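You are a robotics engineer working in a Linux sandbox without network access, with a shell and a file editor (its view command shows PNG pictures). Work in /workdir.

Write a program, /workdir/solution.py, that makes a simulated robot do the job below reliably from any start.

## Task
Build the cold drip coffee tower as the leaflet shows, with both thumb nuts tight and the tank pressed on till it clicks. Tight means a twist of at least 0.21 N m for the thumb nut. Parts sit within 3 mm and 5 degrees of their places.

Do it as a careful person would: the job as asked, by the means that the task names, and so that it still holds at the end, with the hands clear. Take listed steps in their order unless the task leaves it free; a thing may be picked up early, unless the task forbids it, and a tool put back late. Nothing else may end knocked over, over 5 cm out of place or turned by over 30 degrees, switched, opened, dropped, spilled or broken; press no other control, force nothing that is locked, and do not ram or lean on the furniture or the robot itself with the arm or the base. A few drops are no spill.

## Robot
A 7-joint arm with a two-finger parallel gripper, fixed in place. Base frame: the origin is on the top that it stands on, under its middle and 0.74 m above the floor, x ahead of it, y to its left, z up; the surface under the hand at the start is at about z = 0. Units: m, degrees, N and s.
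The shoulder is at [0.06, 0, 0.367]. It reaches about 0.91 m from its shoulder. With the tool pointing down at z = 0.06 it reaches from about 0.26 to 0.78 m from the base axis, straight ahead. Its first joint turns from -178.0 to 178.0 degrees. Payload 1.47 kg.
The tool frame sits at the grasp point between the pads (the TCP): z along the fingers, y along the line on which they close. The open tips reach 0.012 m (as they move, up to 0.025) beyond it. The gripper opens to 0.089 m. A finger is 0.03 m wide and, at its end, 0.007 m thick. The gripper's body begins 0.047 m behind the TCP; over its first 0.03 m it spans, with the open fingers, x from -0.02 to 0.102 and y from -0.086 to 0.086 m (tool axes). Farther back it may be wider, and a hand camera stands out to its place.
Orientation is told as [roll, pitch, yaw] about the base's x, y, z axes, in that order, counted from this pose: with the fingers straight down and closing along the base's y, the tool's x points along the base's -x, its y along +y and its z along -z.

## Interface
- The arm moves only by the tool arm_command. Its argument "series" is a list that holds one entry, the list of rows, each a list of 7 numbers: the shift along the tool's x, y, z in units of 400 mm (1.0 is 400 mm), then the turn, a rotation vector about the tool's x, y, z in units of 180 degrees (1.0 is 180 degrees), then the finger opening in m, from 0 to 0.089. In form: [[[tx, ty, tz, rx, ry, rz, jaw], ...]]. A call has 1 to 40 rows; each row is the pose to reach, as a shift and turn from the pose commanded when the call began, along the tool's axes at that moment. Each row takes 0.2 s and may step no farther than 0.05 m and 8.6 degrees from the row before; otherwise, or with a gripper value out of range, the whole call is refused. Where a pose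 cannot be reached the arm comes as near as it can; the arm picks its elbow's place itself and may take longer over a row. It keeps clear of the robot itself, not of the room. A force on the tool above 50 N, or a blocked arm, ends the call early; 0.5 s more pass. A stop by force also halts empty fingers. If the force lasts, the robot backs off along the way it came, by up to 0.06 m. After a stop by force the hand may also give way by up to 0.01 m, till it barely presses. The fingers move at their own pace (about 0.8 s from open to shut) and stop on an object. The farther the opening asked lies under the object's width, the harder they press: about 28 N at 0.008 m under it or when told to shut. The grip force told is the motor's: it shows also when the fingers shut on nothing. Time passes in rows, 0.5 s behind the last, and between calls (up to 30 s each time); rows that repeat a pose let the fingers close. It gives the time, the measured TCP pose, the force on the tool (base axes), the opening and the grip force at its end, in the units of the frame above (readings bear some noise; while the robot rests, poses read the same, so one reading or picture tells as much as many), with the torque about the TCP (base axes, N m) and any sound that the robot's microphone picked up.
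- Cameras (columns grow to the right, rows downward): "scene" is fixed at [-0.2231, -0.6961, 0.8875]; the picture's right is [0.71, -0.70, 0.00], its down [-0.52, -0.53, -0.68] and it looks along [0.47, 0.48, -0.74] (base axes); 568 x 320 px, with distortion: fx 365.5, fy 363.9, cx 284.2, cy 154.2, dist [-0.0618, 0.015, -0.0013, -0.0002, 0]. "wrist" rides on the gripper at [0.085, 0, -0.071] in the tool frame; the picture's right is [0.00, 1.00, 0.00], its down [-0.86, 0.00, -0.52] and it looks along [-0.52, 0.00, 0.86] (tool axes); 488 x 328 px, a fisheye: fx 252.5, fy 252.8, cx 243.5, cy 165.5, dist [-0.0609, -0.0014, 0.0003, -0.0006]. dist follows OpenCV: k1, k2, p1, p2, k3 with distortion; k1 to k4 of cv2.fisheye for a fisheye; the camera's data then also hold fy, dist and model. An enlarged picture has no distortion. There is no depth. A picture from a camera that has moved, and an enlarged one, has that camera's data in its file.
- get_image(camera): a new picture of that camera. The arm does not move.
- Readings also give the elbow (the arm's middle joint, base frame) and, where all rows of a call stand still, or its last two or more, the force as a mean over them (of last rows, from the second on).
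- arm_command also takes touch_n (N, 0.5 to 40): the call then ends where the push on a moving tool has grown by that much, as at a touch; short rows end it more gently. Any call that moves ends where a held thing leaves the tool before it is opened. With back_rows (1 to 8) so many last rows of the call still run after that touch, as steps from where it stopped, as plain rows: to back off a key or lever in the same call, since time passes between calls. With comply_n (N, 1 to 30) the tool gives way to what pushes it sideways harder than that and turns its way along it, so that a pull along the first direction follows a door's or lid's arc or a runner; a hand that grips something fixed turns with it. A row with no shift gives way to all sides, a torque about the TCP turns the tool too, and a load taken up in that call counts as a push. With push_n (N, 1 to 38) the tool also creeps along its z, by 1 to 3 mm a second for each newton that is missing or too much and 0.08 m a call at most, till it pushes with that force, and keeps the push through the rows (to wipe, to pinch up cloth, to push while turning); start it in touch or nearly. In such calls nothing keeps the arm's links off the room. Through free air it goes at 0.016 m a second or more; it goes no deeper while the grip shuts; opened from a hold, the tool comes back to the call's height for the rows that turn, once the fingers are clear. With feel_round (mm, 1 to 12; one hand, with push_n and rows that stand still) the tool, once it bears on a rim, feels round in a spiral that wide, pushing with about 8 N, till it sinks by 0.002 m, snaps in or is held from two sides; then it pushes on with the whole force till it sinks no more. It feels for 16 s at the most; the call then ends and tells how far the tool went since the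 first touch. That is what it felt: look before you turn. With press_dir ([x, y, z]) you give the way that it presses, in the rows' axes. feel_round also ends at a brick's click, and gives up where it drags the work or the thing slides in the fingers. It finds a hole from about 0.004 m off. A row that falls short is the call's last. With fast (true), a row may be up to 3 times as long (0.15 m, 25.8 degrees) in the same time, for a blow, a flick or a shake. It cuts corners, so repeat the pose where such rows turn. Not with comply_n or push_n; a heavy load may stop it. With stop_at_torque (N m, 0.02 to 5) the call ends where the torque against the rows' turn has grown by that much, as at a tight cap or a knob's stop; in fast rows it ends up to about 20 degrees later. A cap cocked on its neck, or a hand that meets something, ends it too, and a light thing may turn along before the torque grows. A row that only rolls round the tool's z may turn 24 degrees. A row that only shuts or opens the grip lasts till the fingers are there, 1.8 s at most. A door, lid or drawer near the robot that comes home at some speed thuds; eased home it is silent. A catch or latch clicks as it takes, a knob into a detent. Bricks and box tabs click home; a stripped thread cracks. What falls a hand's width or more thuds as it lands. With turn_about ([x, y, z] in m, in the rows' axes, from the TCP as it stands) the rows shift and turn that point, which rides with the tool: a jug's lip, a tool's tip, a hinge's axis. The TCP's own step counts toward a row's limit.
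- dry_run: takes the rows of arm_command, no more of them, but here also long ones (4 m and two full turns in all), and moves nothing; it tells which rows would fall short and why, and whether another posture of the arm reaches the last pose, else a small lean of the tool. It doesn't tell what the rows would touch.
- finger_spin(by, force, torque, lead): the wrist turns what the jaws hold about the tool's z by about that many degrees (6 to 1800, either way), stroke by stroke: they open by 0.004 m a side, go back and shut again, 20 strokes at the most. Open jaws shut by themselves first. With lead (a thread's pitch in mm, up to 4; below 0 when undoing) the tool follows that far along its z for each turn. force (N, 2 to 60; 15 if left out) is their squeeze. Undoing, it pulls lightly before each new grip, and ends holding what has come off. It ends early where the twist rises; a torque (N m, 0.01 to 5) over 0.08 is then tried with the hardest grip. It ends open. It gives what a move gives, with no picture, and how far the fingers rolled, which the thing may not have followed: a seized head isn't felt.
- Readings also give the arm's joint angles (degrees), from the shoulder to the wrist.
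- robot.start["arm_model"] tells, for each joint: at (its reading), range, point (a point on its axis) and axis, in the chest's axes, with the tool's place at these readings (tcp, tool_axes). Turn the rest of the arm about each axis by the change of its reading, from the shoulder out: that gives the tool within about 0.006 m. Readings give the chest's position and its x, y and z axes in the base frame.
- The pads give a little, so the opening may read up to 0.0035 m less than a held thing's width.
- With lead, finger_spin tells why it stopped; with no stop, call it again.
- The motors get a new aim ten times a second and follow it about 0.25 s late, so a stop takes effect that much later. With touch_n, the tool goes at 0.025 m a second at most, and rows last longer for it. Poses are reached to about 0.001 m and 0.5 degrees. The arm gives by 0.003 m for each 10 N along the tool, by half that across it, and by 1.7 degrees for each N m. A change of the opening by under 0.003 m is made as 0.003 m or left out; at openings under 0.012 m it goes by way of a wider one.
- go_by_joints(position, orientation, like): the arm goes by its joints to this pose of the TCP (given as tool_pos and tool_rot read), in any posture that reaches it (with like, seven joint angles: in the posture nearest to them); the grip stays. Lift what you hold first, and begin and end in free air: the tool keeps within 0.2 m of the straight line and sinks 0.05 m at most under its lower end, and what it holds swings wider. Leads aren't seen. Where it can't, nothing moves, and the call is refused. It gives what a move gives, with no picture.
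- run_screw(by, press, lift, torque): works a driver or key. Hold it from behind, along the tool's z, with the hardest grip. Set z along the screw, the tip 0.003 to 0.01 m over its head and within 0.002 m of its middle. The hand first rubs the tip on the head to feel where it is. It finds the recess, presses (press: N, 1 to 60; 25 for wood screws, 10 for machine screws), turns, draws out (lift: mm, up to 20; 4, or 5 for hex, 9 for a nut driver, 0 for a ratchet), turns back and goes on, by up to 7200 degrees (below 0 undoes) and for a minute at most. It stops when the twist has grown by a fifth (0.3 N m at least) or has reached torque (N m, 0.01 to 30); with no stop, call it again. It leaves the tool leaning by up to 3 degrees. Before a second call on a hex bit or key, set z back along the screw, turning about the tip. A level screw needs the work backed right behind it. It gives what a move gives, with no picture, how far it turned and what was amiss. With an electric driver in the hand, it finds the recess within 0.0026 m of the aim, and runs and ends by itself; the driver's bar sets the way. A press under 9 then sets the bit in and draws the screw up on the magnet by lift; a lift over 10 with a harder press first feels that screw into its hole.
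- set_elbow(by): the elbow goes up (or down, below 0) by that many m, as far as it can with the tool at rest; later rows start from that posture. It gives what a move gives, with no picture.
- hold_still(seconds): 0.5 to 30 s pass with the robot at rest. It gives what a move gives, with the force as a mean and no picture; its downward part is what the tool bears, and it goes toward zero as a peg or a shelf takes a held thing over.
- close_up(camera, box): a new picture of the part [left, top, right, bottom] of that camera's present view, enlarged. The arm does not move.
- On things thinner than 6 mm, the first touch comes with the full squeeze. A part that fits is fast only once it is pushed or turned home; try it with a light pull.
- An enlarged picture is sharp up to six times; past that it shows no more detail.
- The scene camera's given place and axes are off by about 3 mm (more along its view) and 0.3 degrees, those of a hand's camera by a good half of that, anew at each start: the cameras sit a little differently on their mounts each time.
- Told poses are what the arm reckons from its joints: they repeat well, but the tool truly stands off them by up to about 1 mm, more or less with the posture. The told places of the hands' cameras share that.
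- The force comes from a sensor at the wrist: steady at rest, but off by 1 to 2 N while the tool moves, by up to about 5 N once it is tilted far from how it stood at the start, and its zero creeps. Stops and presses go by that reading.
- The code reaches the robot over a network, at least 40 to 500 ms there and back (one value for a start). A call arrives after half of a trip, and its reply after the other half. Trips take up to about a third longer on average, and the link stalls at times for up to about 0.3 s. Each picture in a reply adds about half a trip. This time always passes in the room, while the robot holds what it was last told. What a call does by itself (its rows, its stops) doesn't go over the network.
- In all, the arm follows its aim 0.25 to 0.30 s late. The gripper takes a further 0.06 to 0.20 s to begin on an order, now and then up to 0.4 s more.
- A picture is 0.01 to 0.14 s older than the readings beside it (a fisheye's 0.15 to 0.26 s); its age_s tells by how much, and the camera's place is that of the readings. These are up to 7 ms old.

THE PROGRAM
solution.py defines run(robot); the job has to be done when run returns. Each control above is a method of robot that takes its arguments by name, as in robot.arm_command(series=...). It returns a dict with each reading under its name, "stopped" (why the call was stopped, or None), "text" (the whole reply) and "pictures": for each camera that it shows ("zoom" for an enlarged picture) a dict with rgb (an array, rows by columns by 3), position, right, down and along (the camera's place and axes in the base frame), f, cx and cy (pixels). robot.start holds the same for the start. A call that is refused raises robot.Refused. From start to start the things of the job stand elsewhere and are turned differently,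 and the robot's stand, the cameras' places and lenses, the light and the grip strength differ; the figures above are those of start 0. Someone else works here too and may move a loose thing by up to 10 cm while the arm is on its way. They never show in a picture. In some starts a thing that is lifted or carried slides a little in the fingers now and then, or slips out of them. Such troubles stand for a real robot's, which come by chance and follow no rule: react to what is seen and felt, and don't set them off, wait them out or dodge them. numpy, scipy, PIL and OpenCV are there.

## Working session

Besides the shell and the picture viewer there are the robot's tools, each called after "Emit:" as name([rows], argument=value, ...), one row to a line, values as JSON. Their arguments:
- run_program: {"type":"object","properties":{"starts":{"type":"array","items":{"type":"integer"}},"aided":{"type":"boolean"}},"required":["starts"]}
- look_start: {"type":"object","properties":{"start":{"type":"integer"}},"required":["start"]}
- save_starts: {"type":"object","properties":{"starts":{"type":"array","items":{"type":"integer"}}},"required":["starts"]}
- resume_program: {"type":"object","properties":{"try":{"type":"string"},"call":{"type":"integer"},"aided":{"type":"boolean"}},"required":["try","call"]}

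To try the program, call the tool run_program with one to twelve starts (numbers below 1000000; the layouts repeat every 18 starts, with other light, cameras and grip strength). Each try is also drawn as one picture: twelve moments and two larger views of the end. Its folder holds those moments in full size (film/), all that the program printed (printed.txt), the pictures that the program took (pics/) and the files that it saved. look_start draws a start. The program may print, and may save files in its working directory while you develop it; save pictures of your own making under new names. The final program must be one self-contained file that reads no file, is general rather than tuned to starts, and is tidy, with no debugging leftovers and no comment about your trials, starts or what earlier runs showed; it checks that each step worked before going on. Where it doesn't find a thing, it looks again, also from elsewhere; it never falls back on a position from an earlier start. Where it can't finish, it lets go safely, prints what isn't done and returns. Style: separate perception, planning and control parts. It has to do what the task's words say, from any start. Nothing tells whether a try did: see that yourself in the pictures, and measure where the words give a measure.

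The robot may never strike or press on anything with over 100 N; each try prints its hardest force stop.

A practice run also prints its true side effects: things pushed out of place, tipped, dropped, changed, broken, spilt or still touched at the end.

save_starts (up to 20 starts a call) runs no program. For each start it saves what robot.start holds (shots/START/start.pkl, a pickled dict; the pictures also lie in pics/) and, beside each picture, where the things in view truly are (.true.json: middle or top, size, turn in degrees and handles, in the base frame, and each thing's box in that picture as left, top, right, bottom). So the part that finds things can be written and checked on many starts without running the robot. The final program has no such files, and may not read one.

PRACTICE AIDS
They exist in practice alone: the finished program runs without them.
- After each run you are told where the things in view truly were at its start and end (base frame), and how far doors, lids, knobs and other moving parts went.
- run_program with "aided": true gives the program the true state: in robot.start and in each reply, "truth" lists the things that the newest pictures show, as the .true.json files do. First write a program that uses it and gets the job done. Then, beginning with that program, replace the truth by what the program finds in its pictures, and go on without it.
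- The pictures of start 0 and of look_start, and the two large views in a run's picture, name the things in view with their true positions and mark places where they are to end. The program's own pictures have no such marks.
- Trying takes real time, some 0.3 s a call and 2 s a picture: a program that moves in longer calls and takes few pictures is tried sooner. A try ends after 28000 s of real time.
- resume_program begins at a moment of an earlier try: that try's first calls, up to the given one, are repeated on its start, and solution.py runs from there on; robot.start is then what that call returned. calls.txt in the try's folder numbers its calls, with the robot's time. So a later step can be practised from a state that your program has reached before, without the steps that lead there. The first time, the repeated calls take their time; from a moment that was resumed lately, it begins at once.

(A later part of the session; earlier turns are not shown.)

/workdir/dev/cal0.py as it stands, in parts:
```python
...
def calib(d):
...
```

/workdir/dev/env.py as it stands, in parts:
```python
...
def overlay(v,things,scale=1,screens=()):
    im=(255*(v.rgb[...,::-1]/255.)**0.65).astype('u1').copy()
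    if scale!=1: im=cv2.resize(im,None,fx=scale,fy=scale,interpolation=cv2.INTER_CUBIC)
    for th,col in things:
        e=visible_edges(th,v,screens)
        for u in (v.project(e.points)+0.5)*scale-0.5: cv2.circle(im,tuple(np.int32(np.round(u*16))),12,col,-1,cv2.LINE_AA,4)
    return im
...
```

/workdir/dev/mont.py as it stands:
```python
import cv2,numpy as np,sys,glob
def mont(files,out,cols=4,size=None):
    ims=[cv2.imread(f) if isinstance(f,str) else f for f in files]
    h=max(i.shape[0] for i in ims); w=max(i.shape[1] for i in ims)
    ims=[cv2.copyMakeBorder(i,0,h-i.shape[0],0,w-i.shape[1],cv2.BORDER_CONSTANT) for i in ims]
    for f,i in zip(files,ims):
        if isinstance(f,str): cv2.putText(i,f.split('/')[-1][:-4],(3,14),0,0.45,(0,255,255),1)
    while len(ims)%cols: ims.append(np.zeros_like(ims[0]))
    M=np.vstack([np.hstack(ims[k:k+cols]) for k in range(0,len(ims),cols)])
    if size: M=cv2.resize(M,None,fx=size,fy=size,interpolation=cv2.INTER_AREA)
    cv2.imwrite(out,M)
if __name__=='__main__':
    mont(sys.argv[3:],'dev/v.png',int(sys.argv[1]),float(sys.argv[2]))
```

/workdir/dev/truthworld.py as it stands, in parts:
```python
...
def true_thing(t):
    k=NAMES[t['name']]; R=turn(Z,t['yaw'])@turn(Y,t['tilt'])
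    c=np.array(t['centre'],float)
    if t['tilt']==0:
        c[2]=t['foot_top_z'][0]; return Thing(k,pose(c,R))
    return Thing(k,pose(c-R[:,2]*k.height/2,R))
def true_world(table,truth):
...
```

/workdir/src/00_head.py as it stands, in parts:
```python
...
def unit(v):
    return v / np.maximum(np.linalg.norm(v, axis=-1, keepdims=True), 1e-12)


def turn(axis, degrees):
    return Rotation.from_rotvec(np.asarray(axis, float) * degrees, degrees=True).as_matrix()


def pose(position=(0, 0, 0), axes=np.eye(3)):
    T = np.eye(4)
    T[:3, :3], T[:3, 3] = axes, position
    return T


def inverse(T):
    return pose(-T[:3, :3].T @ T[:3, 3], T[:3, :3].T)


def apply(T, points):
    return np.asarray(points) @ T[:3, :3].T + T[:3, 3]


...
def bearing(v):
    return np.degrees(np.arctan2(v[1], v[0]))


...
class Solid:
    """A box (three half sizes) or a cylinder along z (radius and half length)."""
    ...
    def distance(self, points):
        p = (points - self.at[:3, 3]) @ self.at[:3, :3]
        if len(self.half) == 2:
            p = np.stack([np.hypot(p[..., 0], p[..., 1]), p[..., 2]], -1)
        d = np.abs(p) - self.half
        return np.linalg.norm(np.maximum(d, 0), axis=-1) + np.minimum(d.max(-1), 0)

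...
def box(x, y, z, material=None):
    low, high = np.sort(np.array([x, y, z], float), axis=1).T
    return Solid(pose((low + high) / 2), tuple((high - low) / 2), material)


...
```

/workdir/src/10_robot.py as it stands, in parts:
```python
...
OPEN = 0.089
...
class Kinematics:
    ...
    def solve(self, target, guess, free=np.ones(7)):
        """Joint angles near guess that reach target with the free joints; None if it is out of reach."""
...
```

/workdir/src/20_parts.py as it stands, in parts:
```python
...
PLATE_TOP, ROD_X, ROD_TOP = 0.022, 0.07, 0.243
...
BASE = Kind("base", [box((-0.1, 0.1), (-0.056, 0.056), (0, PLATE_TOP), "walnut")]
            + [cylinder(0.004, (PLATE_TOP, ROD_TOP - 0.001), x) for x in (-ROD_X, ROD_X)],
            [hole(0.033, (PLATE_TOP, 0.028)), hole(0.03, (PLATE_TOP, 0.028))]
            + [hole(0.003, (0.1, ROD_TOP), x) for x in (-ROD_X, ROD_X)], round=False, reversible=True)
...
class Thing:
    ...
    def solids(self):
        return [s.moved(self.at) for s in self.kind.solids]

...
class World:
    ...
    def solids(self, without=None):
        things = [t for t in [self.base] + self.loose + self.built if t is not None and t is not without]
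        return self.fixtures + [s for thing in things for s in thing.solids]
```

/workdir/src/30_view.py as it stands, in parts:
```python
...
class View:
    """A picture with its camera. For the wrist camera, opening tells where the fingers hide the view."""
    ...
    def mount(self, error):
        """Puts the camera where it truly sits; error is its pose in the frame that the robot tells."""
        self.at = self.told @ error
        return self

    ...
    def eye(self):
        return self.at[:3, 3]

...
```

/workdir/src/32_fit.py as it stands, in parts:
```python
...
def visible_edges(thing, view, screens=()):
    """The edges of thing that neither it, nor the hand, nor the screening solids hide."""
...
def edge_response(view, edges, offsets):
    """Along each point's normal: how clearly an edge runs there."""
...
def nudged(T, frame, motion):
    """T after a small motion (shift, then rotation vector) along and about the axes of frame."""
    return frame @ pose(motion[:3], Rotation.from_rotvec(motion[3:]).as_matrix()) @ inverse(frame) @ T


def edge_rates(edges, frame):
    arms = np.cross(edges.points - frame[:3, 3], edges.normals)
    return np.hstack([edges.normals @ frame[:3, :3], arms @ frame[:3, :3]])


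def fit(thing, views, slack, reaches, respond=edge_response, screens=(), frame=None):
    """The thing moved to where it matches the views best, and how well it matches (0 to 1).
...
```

View /workdir/start0/pics/000_scene.png

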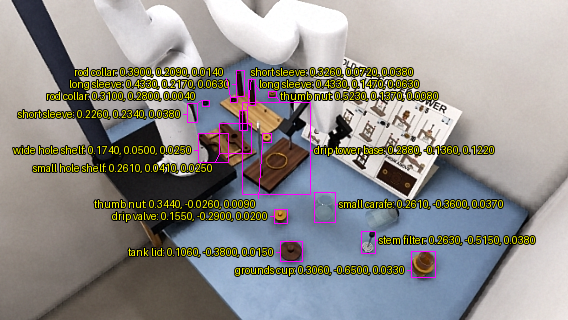

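```bash
cd /workdir; cat > /tmp/a.py <<'E'
exec(open('/workdir/dev/env.py').read()); exec(open('/workdir/dev/cal0.py').read())
d=pickle.load(open('runs/013_start58/survey.pkl','rb'))
for t in d['truth']: print({k:v for k,v in t.items() if k not in('box',)})
E=calib(d)
w=true_world(Solid(*d['table']),d['truth'])
ims=[]
for row in d['calib'][:2]:
    for p in row:
        if p is None: continue
        v=View(p,OPEN).mount(E); print(v.size,v.focal)
        ims.append(overlay(v,[(w.base,(0,255,0))]))
mont(ims,'dev/v.png',4,0.8)
E
python3 /tmp/a.py
```

```text
{'name': 'drip tower base', 'centre': [0.249, -0.276, 0.122], 'size': [0.2, 0.112, 0.243], 'yaw': -87.0, 'tilt': 0, 'foot_top_z': [0.0, 0.243]}
{'name': 'long sleeve', 'centre': [0.465, 0.154, 0.063], 'size': [0.021, 0.021, 0.105], 'yaw': -104.0, 'tilt': 0, 'foot_top_z': [0.01, 0.115]}
{'name': 'short sleeve', 'centre': [0.373, -0.232, 0.038], 'size': [0.021, 0.021, 0.075], 'yaw': 152.0, 'tilt': 0, 'foot_top_z': [0.0, 0.075]}
{'name': 'rod collar', 'centre': [0.544, 0.059, 0.004], 'size': [0.024, 0.024, 0.008], 'yaw': -161.0, 'tilt': 0, 'foot_top_z': [0.0, 0.008]}
{'name': 'long sleeve', 'centre': [0.448, 0.086, 0.063], 'size': [0.021, 0.021, 0.105], 'yaw': -104.0, 'tilt': 0, 'foot_top_z': [0.01, 0.115]}
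{'name': 'short sleeve', 'centre': [0.392, -0.418, 0.038], 'size': [0.021, 0.021, 0.075], 'yaw': -67.0, 'tilt': 0, 'foot_top_z': [0.0, 0.075]}
{'name': 'rod collar', 'centre': [0.418, -0.234, 0.004], 'size': [0.024, 0.024, 0.008], 'yaw': 171.0, 'tilt': 0, 'foot_top_z': [0.0, 0.008]}
{'name': 'wide hole shelf', 'centre': [0.17, 0.002, 0.025], 'size': [0.168, 0.058, 0.01], 'yaw': -83.0, 'tilt': 0, 'foot_top_z': [0.02, 0.03]}
{'name': 'small hole shelf', 'centre': [0.257, 0.012, 0.025], 'size': [0.168, 0.058, 0.01], 'yaw': -83.0, 'tilt': 0, 'foot_top_z': [0.02, 0.03]}
{'name': 'small carafe', 'centre': [0.271, -0.565, 0.037], 'size': [0.056, 0.056, 0.075], 'yaw': 87.0, 'tilt': 0, 'foot_top_z': [0.0, 0.075]}
{'name': 'grounds cup', 'centre': [0.162, -0.592, 0.033], 'size': [0.051, 0.051, 0.066], 'yaw': -115.0, 'tilt': 0, 'foot_top_z': [0.0, 0.066]}
{'name': 'stem filter', 'centre': [0.148, -0.299, 0.038], 'size': [0.031, 0.031, 0.076], 'yaw': -28.0, 'tilt': 0, 'foot_top_z': [0.0, 0.076]}
{'name': 'drip valve', 'centre': [0.312, -0.457, 0.02], 'size': [0.036, 0.036, 0.04], 'yaw': -114.0, 'tilt': 0, 'foot_top_z': [0.0, 0.04]}
{'name': 'tank lid', 'centre': [0.445, -0.635, 0.015], 'size': [0.058, 0.058, 0.029], 'yaw': 117.0, 'tilt': 0, 'foot_top_z': [0.0, 0.029]}
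{'name': 'thumb nut', 'centre': [0.422, -0.111, 0.008], 'size': [0.03, 0.03, 0.015], 'yaw': 89.0, 'tilt': 0, 'foot_top_z': [0.0, 0.015]}
{'name': 'thumb nut', 'centre': [0.393, 0.154, 0.018], 'size': [0.03, 0.03, 0.015], 'yaw': 93.0, 'tilt': 0, 'foot_top_z': [0.01, 0.025]}Traceback (most recent call last):
  File "/tmp/a.py", line 4, in <module>
    E=calib(d)
  File "<string>", line 23, in calib
IndexError: list index out of range
```

View /workdir/dev/v.png

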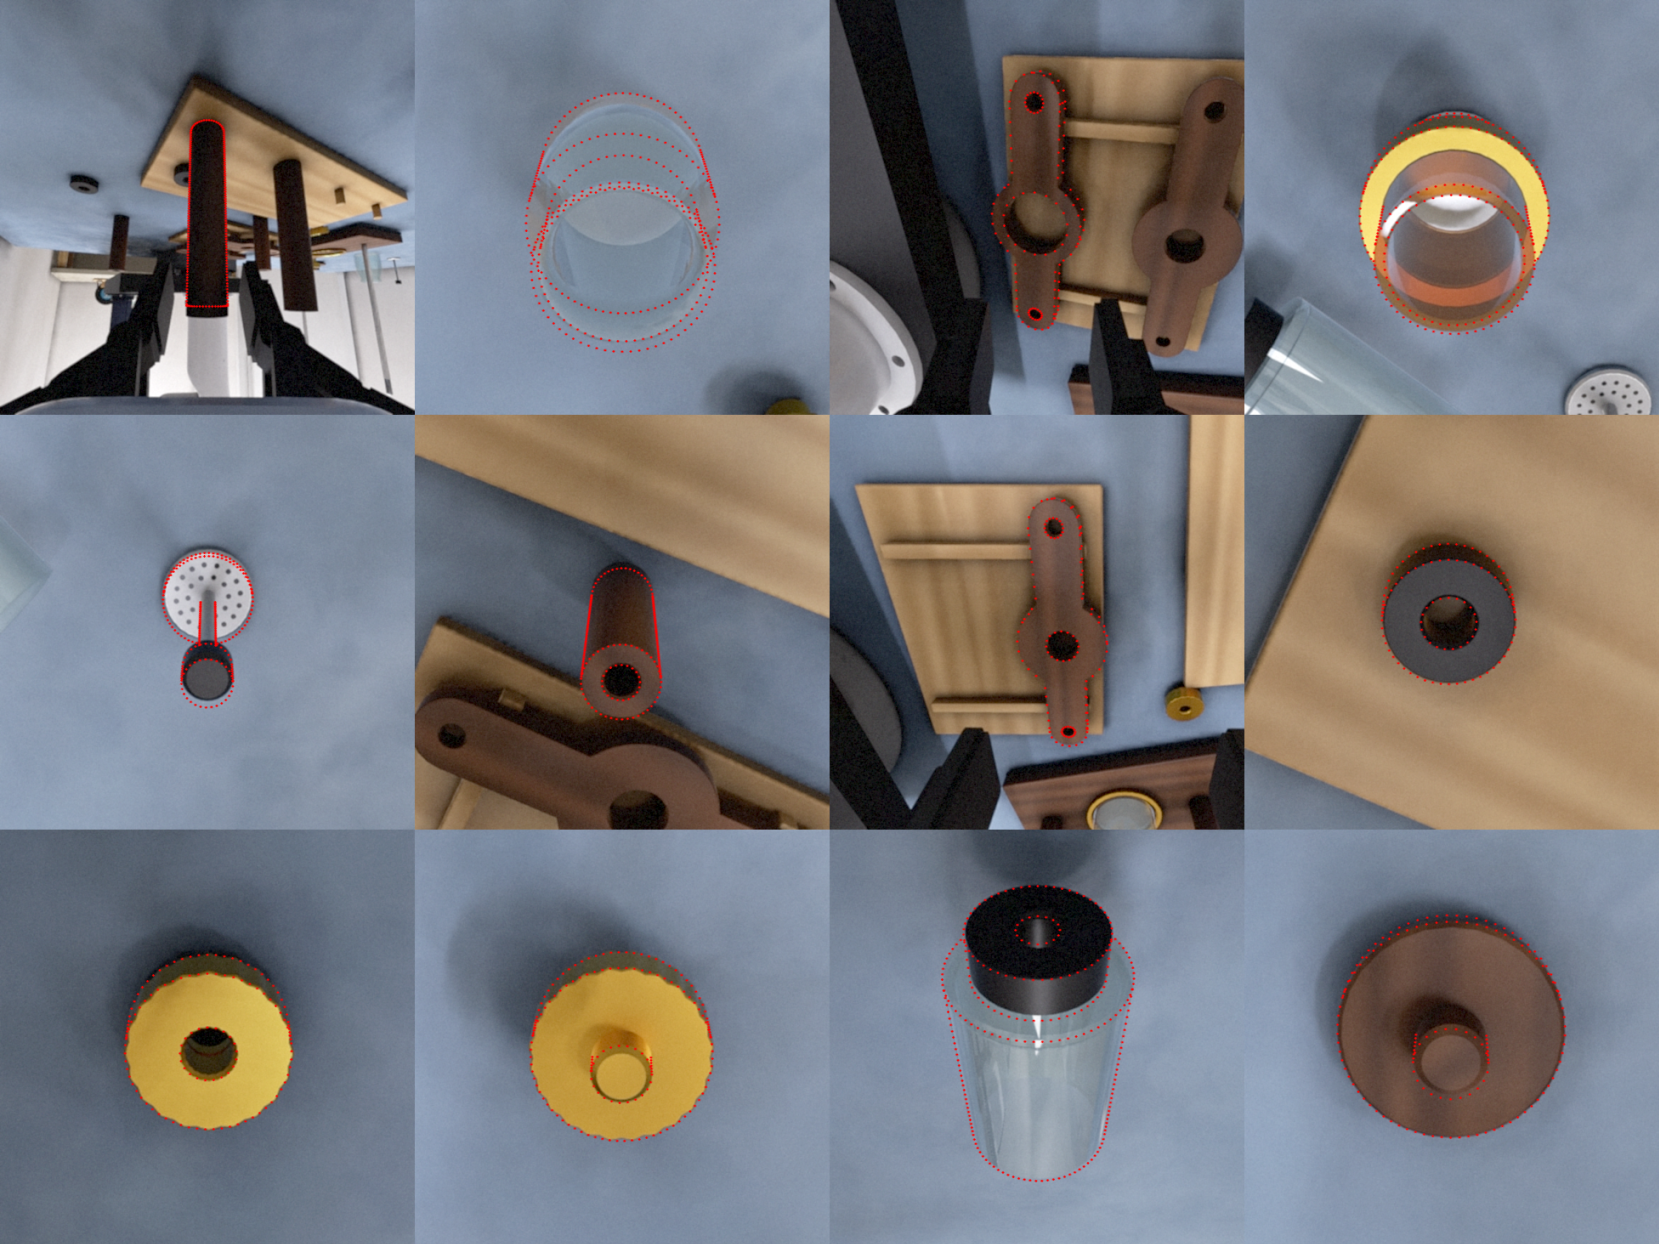

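```bash
cd /workdir; cat >> src/32_fit.py <<'E'


def calibrate(base, looks):
    """The wrist camera's mounting error and the base's pose, from looks (lists of views) from several sides."""
    error, likely = np.eye(4), np.r_[[0.0017] * 3, [0.003] * 3, 0.01, 0.01, 0.0007, 0.001, 0.001, 0.05]
    total = np.zeros(12)
    for reaches, slack in (((0.007, 0.003), 0.003), ((0.002, 0.001), 0.001), ((0.001,), 0.0005)):
        rates, wanted = [], []
        for views in looks:
            views = [view.mount(error) for view in views]
            seen, score = fit(base, views, (slack,) * 3 + (150 * slack,) * 3, reaches)
            for view in views:
                edges = visible_edges(base, view)
                weights = score / (0.0003 + 0.001 * np.linalg.norm(edges.points - view.eye, axis=1))
                rates.append(np.hstack([-edge_rates(edges, view.at), edge_rates(edges, base.at)]) * weights[:, None])
                moved = apply(seen.at @ inverse(base.at), edges.points) - edges.points
                wanted.append((moved * edges.normals).sum(1) * weights)
        rates, wanted = np.vstack(rates), np.concatenate(wanted)
        step = least_squares(lambda p: np.r_[rates @ p - wanted, (total + p) / likely], np.zeros(12),
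                             loss="soft_l1", x_scale=likely).x
        total += step
        error, base = nudged(error, error, step[:6]), Thing(base.kind, nudged(base.at, base.at, step[6:]))
    return error, base
E
cat > /tmp/a.py <<'E'
exec(open('/workdir/dev/env.py').read())
import time
for f in sorted(glob.glob('runs/01[13]_start*/survey.pkl')):
    d=pickle.load(open(f,'rb')); w=true_world(Solid(*d['table']),d['truth'])
    looks=[[View(p,OPEN) for p in row if p is not None] for row in d['calib']]
    if not looks: print(f,'none'); continue
    t=time.time(); E,b=calibrate(w.base,looks)
    print(f[5:16],len(looks),'E',E[:3,3]*1000,Rotation.from_matrix(E[:3,:3]).as_rotvec(degrees=True),'b',(b.at[:3,3]-w.base.at[:3,3])*1000,Rotation.from_matrix(w.base.at[:3,:3].T@b.at[:3,:3]).as_rotvec(degrees=True),'%.1f'%(time.time()-t))
    if '58' in f:
        mont([overlay(v.mount(E),[(b,(0,255,0))]) for row in looks[:2] for v in row],'dev/v.png',4,0.8)
E
python3 /tmp/a.py
```

```text
011_start39 4 E [-0.9795 -2.0453 -2.5984] [-0.2726  0.0761  0.07  ] b [ 0.9802  0.2095 -0.2013] [ 0.183  -0.0275 -0.4821] 1.3
011_start53 4 E [0.0331 0.1069 0.0353] [-0.0998  0.423   0.0871] b [ 0.7527 -0.2109  0.0435] [ 0.058  -0.0282  0.1594] 1.1
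013_start56 4 E [-0.157  -0.822  -1.9506] [-0.3297  0.049   0.0342] b [ 0.1125 -0.8482 -0.1249] [ 0.0457 -0.047  -0.3251] 1.3
013_start58 4 E [-0.8947 -1.3508 -2.5771] [-0.2061  0.1931  0.123 ] b [ 0.4751 -0.5725 -0.1066] [ 0.1161 -0.0663  0.2091] 1.1
013_start59 4 E [-0.1817 -2.1404 -1.1504] [-0.3     0.2201  0.1058] b [ 0.2556  0.1562 -0.0116] [ 0.0352 -0.0221 -0.1301] 1.1
013_start61 4 E [-0.5343 -1.0892 -3.4507] [-0.1793  0.1818  0.0823] b [ 0.1301 -0.3278 -0.1212] [-0.0539  0.0452 -0.2073] 1.1
013_start62 4 E [-0.1281 -0.8111 -3.2553] [-0.2971  0.2994  0.1047] b [ 0.3619 -0.4106 -0.1675] [ 0.0121 -0.1329  0.0978] 1.0
013_start63 4 E [-0.0745  0.6416 -2.5563] [-0.2033  0.103   0.0785] b [-1.0702 -0.0872 -0.3024] [ 0.0577 -0.0375 -0.0793] 1.3
013_start64 4 E [-2.5377 -0.2853 -1.0281] [ 0.0072 -0.0069  0.0344] b [-0.7479 -0.0805 -0.0678] [-0.0535 -0.0161  0.0942] 1.1
013_start66 4 E [1.7017 0.0383 0.6636] [-0.156   0.3374  0.0974] b [0.6392 0.8679 0.0551] [0.0915 0.1305 0.3122] 1.1
013_start67 4 E [-1.0022 -0.6738  0.6   ] [-0.1977  0.1234  0.0816] b [0.6248 0.4492 0.1423] [-0.0286  0.1157 -0.4933] 1.2
013_start70 4 E [-2.3002 -0.7248 -0.8173] [-0.3221  0.0028  0.0545] b [ 0.1173  0.6708 -0.0276] [ 0.0292  0.0331 -0.0175] 1.2
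```

View /workdir/dev/v.png

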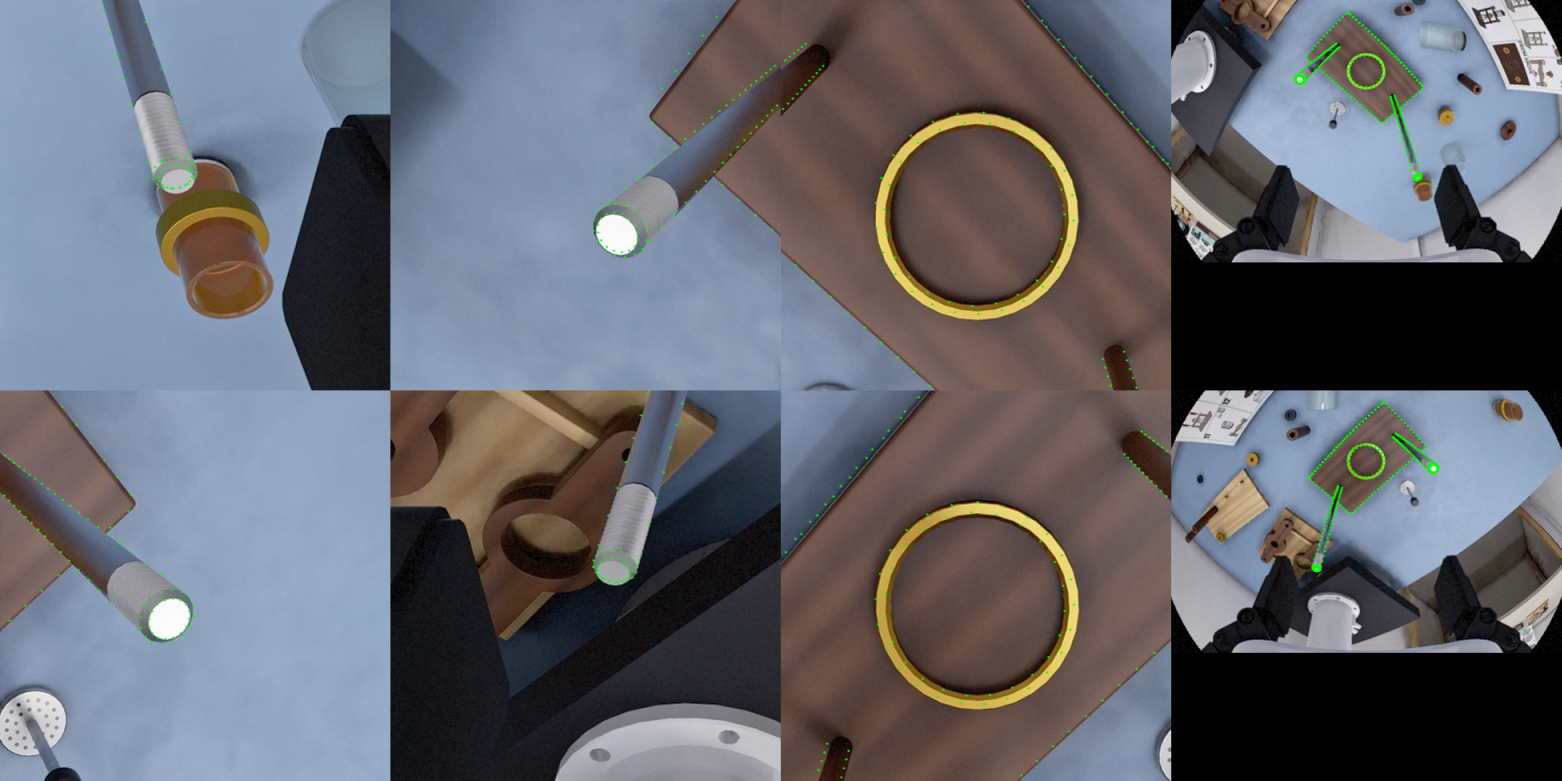

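```bash
cd /workdir; cat > /tmp/a.py <<'E'
exec(open('/workdir/dev/env.py').read())
for f in ['runs/010_start18/survey.pkl','runs/010_start32/survey.pkl']:
    d=pickle.load(open(f,'rb'))
    for k,v in d.items():
        print(k,type(v),len(v), [type(x) for x in v[:1]] if isinstance(v,list) else '')
    for k in ('close','side','calib'):
        x=d[k][0]; print(k,[ (type(y),y if isinstance(y,str) else len(y)) for y in (x if not isinstance(x,dict) else x.values()) if hasattr(y,'__len__')])
    print([x[0] if isinstance(x[0],str) else x[0]['name'] for x in d['side']])
d=pickle.load(open('runs/013_start58/survey.pkl','rb'))
for p in d['calib'][0]: print({k:v for k,v in p.items() if k!='rgb'},p['rgb'].shape)
E
python3 /tmp/a.py; cat dev/x_survey.py | sed -n 40,82p
```

```text
survey <class 'list'> 9 [<class 'dict'>]
close <class 'list'> 19 [<class 'tuple'>]
calib <class 'list'> 1 [<class 'list'>]
side <class 'list'> 10 [<class 'tuple'>]
scene <class 'dict'> 12 
truth <class 'list'> 19 [<class 'dict'>]
table <class 'tuple'> 2 
close [(<class 'str'>, 'short sleeve'), (<class 'list'>, 3), (<class 'dict'>, 9)]
side [(<class 'str'>, 'short sleeve'), (<class 'list'>, 3), (<class 'dict'>, 9)]
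calib [(<class 'dict'>, 9), (<class 'dict'>, 9), (<class 'dict'>, 9)]
['short sleeve', 'thumb nut', 'drip tower base', 'leaflet', 'water tank', 'small carafe', 'stem filter', 'grounds cup', 'drip valve', 'tank lid']
survey <class 'list'> 10 [<class 'dict'>]
close <class 'list'> 18 [<class 'tuple'>]
calib <class 'list'> 0 []
side <class 'list'> 12 [<class 'tuple'>]
scene <class 'dict'> 12 
truth <class 'list'> 18 [<class 'dict'>]
table <class 'tuple'> 2 
close [(<class 'str'>, 'rod collar'), (<class 'list'>, 3), (<class 'dict'>, 9)]
side [(<class 'str'>, 'rod collar'), (<class 'list'>, 3), (<class 'dict'>, 9)]
                if q is not None: spots.append(q); break
            else: robot.note('no spot',u,v)
    for q in sorted(spots,key=lambda q:q[0]):
        if go(q): data['survey'].append(pic())
    data['scene']=pic('scene')
    for t in sorted(truth.values(),key=lambda t:-bearing(np.array(t['centre'])-SHOULDER))+[None]:
        if t is None:
            t=[t for t in truth.values() if t['name']=='water tank' and all(n!='water tank' for n,*_ in data['close'])]
            if not t: break
            t=t[0]
        c=np.array(t['centre'])
        if t['name']=='drip tower base': c[2]=0.015
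        for dy,pitch in ((0,10),(60,10),(-60,10),(150,10),(-150,10),(0,31),(0,-5),(150,-10),(0,45)):
            q=aim(c,dy,pitch,0.45)
            if q is not None and go(q):
                data['close'].append((t['name'],t['centre'],zoom(c,max(t['size'])*0.6+0.025))); break
    b=[t for t in truth.values() if t['name']=='drip tower base'][0]; c=np.array(b['centre'])*(1,1,0)
    az=bearing(c-SHOULDER)
    q=aim(c,0,0,0.45)
    if q is not None: go(q)
    for y in sorted((b['yaw']+90*k+45 for k in range(4)),key=lambda y:wrap(180+az-y)):
        q=kin.posture(pose(c+Z*0.32,tool_axes(y)))
        if q is not None and go(q):
            data['calib'].append([zoom(c+Z*0.243+heading(b['yaw'])*0.07,0.02),zoom(c+Z*0.243-heading(b['yaw'])*0.07,0.02),zoom(c+Z*0.02,0.045)])
    arm.line(shifted(arm.at,Z*0.08))
    if SIDE:
        obs=walls+[Solid(pose(t['centre'],turn(Z,t['yaw'])),tuple(np.array(t['size'])/2)) for t in truth.values()]+[box((0.16,1),(-0.3,0.3),(0,0.27)).moved(table.at)]+STAND[:1]
        seen=set()
        for t in sorted(truth.values(),key=lambda t:-bearing(np.array(t['centre'])-SHOULDER)):
            c=np.array(t['centre'])
            if t['name'] in seen: continue
            if t['name']=='drip tower base': c[2]=0.015
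            for dy in (90,-90,60,-60,120,-120,30,-30,150,-150,0):
                R=tool_axes(bearing(c-SHOULDER)+180+dy,-38); al=R@CAMERA[:3,2]; T=pose(c-al*0.33-R@CAMERA[:3,3],R)
                qs=[kin.posture(shifted(T,Z*h)) for h in np.linspace(0,0.42-T[2,3],6)]
                if any(q is None or not free(q,obs) or q[1]<-45 or abs(q[4])>100 for q in qs) or np.abs(np.diff(qs,axis=0)).max()>35: continue
                if clearance(np.linspace(c-al*0.3,c-al*0.13,20),obs[3:])<0.02: continue
                if go(qs[-1]):
                    arm.line(T); arm.rest(); data['side'].append((t['name'],t['centre'],zoom(c,min(0.11,max(t['size'])*0.6+0.015)))); seen.add(t['name'])
                    arm.line(kin.forward(qs[-1])); arm.by_joints(arm.aim,qs[-1]); break
    data['truth']=list(truth.values()); data['table']=(table.at,table.half)
    _pk.dump(data,open('survey.pkl','wb'))
SIDE=TrueTraceback (most recent call last):
  File "/tmp/a.py", line 7, in <module>
    x=d[k][0]; print(k,[ (type(y),y if isinstance(y,str) else len(y)) for y in (x if not isinstance(x,dict) else x.values()) if hasattr(y,'__len__')])
      ~~~~^^^
IndexError: list index out of range
```

```bash
cd /workdir; cat > /tmp/a.py <<'E'
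exec(open('/workdir/dev/env.py').read())
d=pickle.load(open('runs/013_start58/survey.pkl','rb'))
for p in d['calib'][0]: print({k:v for k,v in p.items() if k in('f','fy','cx','cy','model')},p['rgb'].shape)
ims=[]
for f,names in (('runs/010_start18/survey.pkl',['small carafe','grounds cup','stem filter','tank lid','drip valve','water tank']),('runs/010_start32/survey.pkl',['small carafe','grounds cup','tank lid','thumb nut','water tank','drip tower base'])):
    d=pickle.load(open(f,'rb'))
    for n,c,p in d['side']:
        if n in names and p is not None:
            v=View(p); t=[t for t in d['truth'] if t['name']==n and t['centre']==c][0]
            ims.append(overlay(v,[(true_thing(t),(0,0,255))][:0]))
mont(ims,'dev/v.png',4,0.85)
E
python3 /tmp/a.py
```

```text
{'f': 1292.7, 'cx': -123.8, 'cy': -82.4} (488, 488, 3)
{'f': 1155.7, 'cx': 696.0, 'cy': 616.5} (488, 488, 3)
{'f': 1304.1, 'cx': 243.1, 'cy': 683.1} (488, 488, 3)
{'f': 252.5, 'cx': 243.5, 'cy': 165.5, 'fy': 252.8, 'model': 'fisheye'} (328, 488, 3)
```

View /workdir/dev/v.png

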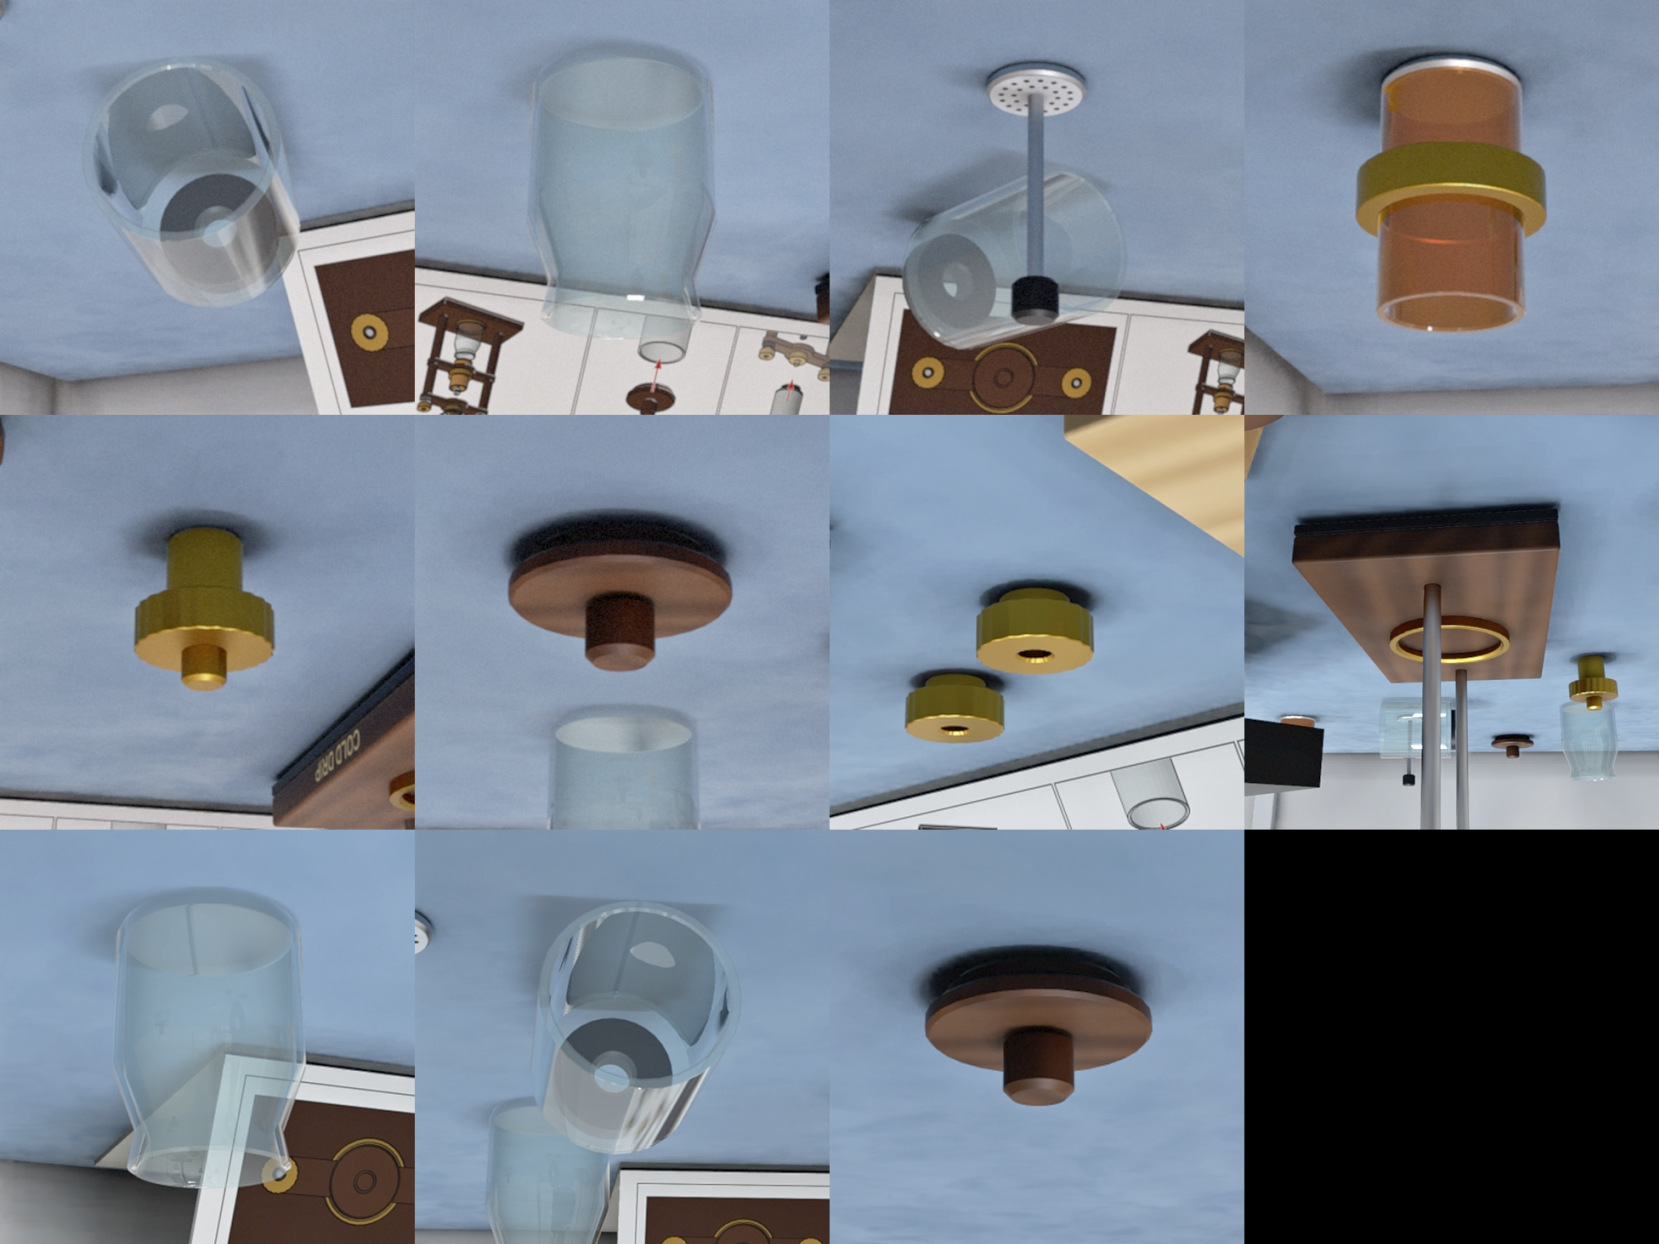

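```bash
cd /workdir; cat > dev/ba.py <<'E'
"""bundle adjustment of part dimensions. groups: (start, thing, [views], slack6)"""
exec(open('/workdir/dev/env.py').read())
from scipy import sparse
from scipy.sparse.linalg import spsolve
def dims(s):
    c=s.at[:3,3]
    return np.array([s.half[0],c[2]-s.half[1],c[2]+s.half[1]]) if len(s.half)==2 else np.array([s.half[0],s.half[1],c[2]-s.half[2],c[2]+s.half[2]])
def setdims(s,p):
    s.at[2,3]=(p[-1]+p[-2])/2; s.half=(*p[:-2],(p[-1]-p[-2])/2)
def dim_rates(th,e):
    S=list(th.kind.solids)+list(th.kind.marks); P=apply(inverse(th.at),e.points); N=e.normals@th.at[:3,:3]; Tn=e.tangents@th.at[:3,:3]
    def err(s):
        p=P-s.at[:3,3]
        if len(s.half)==2:
            dr=np.abs(np.hypot(p[:,0],p[:,1])-s.half[0]); dz=np.abs(p[:,2])-s.half[1]
            return dr+np.where(np.abs(Tn[:,2])>0.9,np.maximum(dz,0),np.abs(dz))+(e.materials!=s.material)*1e-4
        return np.abs(s.distance(P))+(e.materials!=s.material)*1e-4
    own=np.argmin([err(s) for s in S],0); cols=[]
    for k,s in enumerate(S):
        p=P-s.at[:3,3]; m=own==k; h=s.half[-1]
        if len(s.half)==2: cols.append(m*(unit(p*(1,1,0))*N).sum(1))
        else: cols+=[m*N[:,j]*np.sign(p[:,j])*(np.abs(np.abs(p[:,j])-s.half[j])<1e-6) for j in (0,1)]
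        cols+=[m*N[:,2]*(np.abs(p[:,2]+h)<1e-6),m*N[:,2]*(np.abs(p[:,2]-h)<1e-6)]
    return np.array(cols).T
def adjust(groups,mounts,free,rounds=(0.002,0.0015,0.001,0.0008),sig=0.001,first=True):
    kinds=list({g[1].kind.name:g[1].kind for g in groups}.values()); starts=sorted(mounts)
    d0={k.name:np.concatenate([dims(s) for s in list(k.solids)+list(k.marks)]) for k in kinds}
    off={}; n=0
    for k in kinds: off[k.name]=n; n+=len(d0[k.name])
    for s in starts: off[s]=n; n+=6
    for i in range(len(groups)): off['g',i]=n; n+=6
    poses=[g[1] for g in groups]
    if first:
        poses=[fit(g[1],[v.mount(mounts[g[0]]) for v in g[2]],(.002,.002,.002,.3,.3,.5),(0.005,0.002))[0] for g in groups]
    for reach in rounds:
        H=np.zeros((n,n)); b=np.zeros(n); offs=np.linspace(-reach,reach,41); info={k.name:np.zeros(len(d0[k.name])) for k in kinds}; sc=[]
        for i,(s,th0,views,slack) in enumerate(groups):
            th=poses[i]
            for v in views:
                v.mount(mounts[s]); e=visible_edges(th,v)
                if len(e.points)<5: continue
                r,_=edge_response(v,e,offs); r=r*np.exp(-0.5*(offs/(reach*0.45))**2); pk=r.max(1); j=r.argmax(1)
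                loc=r*np.exp(-0.5*((np.arange(41)-j[:,None])/3)**2); w=loc**2@offs/((loc**2).sum(1)+1e-12); sc.append(pk.mean())
                px=np.linalg.norm(e.points-v.eye,axis=1)/v.focal[0]; W=pk**2/(0.0002+px)**2/4
                D=dim_rates(th,e)*(th.kind.name in free)
                A=np.hstack([D,-edge_rates(e,v.at),edge_rates(e,th.at)])
                idx=np.r_[off[th.kind.name]+np.arange(D.shape[1]),off[s]+np.arange(6),off['g',i]+np.arange(6)]
                H[np.ix_(idx,idx)]+=A.T*W@A; b[idx]+=A.T@(W*w); info[th.kind.name]+=(D**2).T@W
            dT=inverse(th0.at)@th.at; cur=np.r_[dT[:3,3],Rotation.from_matrix(dT[:3,:3]).as_rotvec()]; P=1/(np.array(slack)*[1,1,1,.01745,.01745,.01745])**2
            j=off['g',i]+np.arange(6); H[j,j]+=P; b[j]-=P*cur
        for s in starts:
            E=mounts[s]; P=1/np.r_[[0.0017]*3,[0.003]*3]**2; j=off[s]+np.arange(6); H[j,j]+=P; b[j]-=P*np.r_[E[:3,3],Rotation.from_matrix(E[:3,:3]).as_rotvec()]
        for k in kinds:
            cur=np.concatenate([dims(s) for s in list(k.solids)+list(k.marks)]); j=off[k.name]+np.arange(len(cur)); H[j,j]+=1/sig**2; b[j]-=(cur-d0[k.name])/sig**2
        x=np.linalg.solve(H,b)
        for k in kinds:
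            j=off[k.name]
            for s in list(k.solids)+list(k.marks):
                p=dims(s); setdims(s,p+x[j:j+len(p)]); j+=len(p)
        for s in starts: mounts[s]=nudged(mounts[s],mounts[s],x[off[s]:off[s]+6])
        poses=[Thing(p.kind,nudged(p.at,p.at,x[off['g',i]:off['g',i]+6])) for i,p in enumerate(poses)]
    print('score',np.mean(sc))
    for k in kinds:
        if k.name in free:
            j=0; out=[]
            for s in list(k.solids)+list(k.marks):
                p=dims(s); out.append(str(s.material)[:4]+'('+' '.join('%.1f%s'%(1000*a,'?' if i<1/0.0002**2 else '') for a,i in zip(p,info[k.name][j:]))+')'); j+=len(p)
            print(k.name,*out)
    return poses
def showE(m):
    A=np.array([np.r_[E[:3,3]*1000,Rotation.from_matrix(E[:3,:3]).as_rotvec(degrees=True)] for E in m.values()])
    print('mean',A.mean(0),'sd',A.std(0)); return A
E
cat > /tmp/a.py <<'E'
exec(open('/workdir/dev/ba.py').read())
BASE.solids[:]=[box((-0.1,0.1),(-0.056,0.056),(0.004,PLATE_TOP),"walnut")]+BASE.solids[1:]+[box((-0.098,0.098),(-0.054,0.054),(0,0.004),"black")]
groups=[]; mounts={}
for f in sorted(glob.glob('runs/01[13]_start*/survey.pkl')):
    d=pickle.load(open(f,'rb')); w=true_world(Solid(*d['table']),d['truth']); s=int(f.split('start')[1].split('/')[0])
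    looks=[[View(p,OPEN) for p in row if p is not None] for row in d['calib']]
    mounts[s],b=calibrate(w.base,looks); b=Thing(BASE,pose(b.at[:3,3]*(1,1,0),turn(Z,bearing(b.at[:3,0]))))
    groups.append((s,b,sum(looks,[]),(.002,.002,.0004,.04,.04,1)))
showE(mounts)
P=adjust(groups,mounts,{'base'},rounds=(0.003,0.002,0.002,0.0015,0.001,0.001,0.0008),first=False); print(showE(mounts))
print(np.array([np.r_[(p.at[:3,3]-g[1].at[:3,3])*1000,Rotation.from_matrix(g[1].at[:3,:3].T@p.at[:3,:3]).as_rotvec(degrees=True)] for p,g in zip(P,groups)]).std(0))
mont([overlay(v,[(P[3],(0,255,0))],1.5) for v in groups[3][2][:3]+groups[3][2][4:7]],'dev/v.png',3,0.7)
E
python3 /tmp/a.py
```

```text
mean [-0.5989 -0.7637 -1.5134 -0.2131  0.1681  0.084 ] sd [1.0699 0.7872 1.3655 0.0971 0.1278 0.0298]
score 0.9060403108593209
base waln(99.8 55.7 4.3? 20.5) None(4.0 22.3? 241.9) None(3.9 22.2? 241.8) blac(98.0? 54.0? 0.0? 4.0?) hole(33.8 22.0? 27.8) hole(29.8 22.0? 23.7) hole(3.0 100.0? 243.6) hole(3.0 100.0? 243.5)
mean [-0.1115 -0.1578 -1.298   0.0108 -0.0067  0.0026] sd [1.0733 0.7616 1.4836 0.0805 0.1026 0.0485]
[[-0.4416 -1.3783 -2.5739 -0.0713 -0.0896 -0.0427]
 [ 0.6089  0.4921  0.6524  0.1109  0.2105  0.1136]
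 [ 0.2537 -0.2502 -1.7406 -0.1312 -0.0904 -0.047 ]
 [-0.3909 -0.6789 -2.4168  0.036   0.0109  0.019 ]
 [ 0.3395 -1.3871 -0.9782 -0.0229  0.0266  0.0138]
 [-0.0644 -0.5307 -3.1597  0.0658 -0.0056  0.0025]
 [ 0.607  -0.0561 -3.1475 -0.0482  0.0551  0.0265]
 [ 0.168   1.4173 -2.4492  0.0477 -0.0518 -0.0292]
 [-2.0057  0.2424 -1.3217  0.104  -0.1629 -0.0609]
 [ 2.0639  0.5089  1.0521  0.0765  0.1529  0.0692]
 [-0.4245 -0.0323  0.9167  0.0718 -0.053  -0.0266]
 [-2.0518 -0.2399 -0.4091 -0.1098 -0.0834 -0.0071]]
[0.199  0.1512 0.0679 0.0324 0.0466 0.0891]
```

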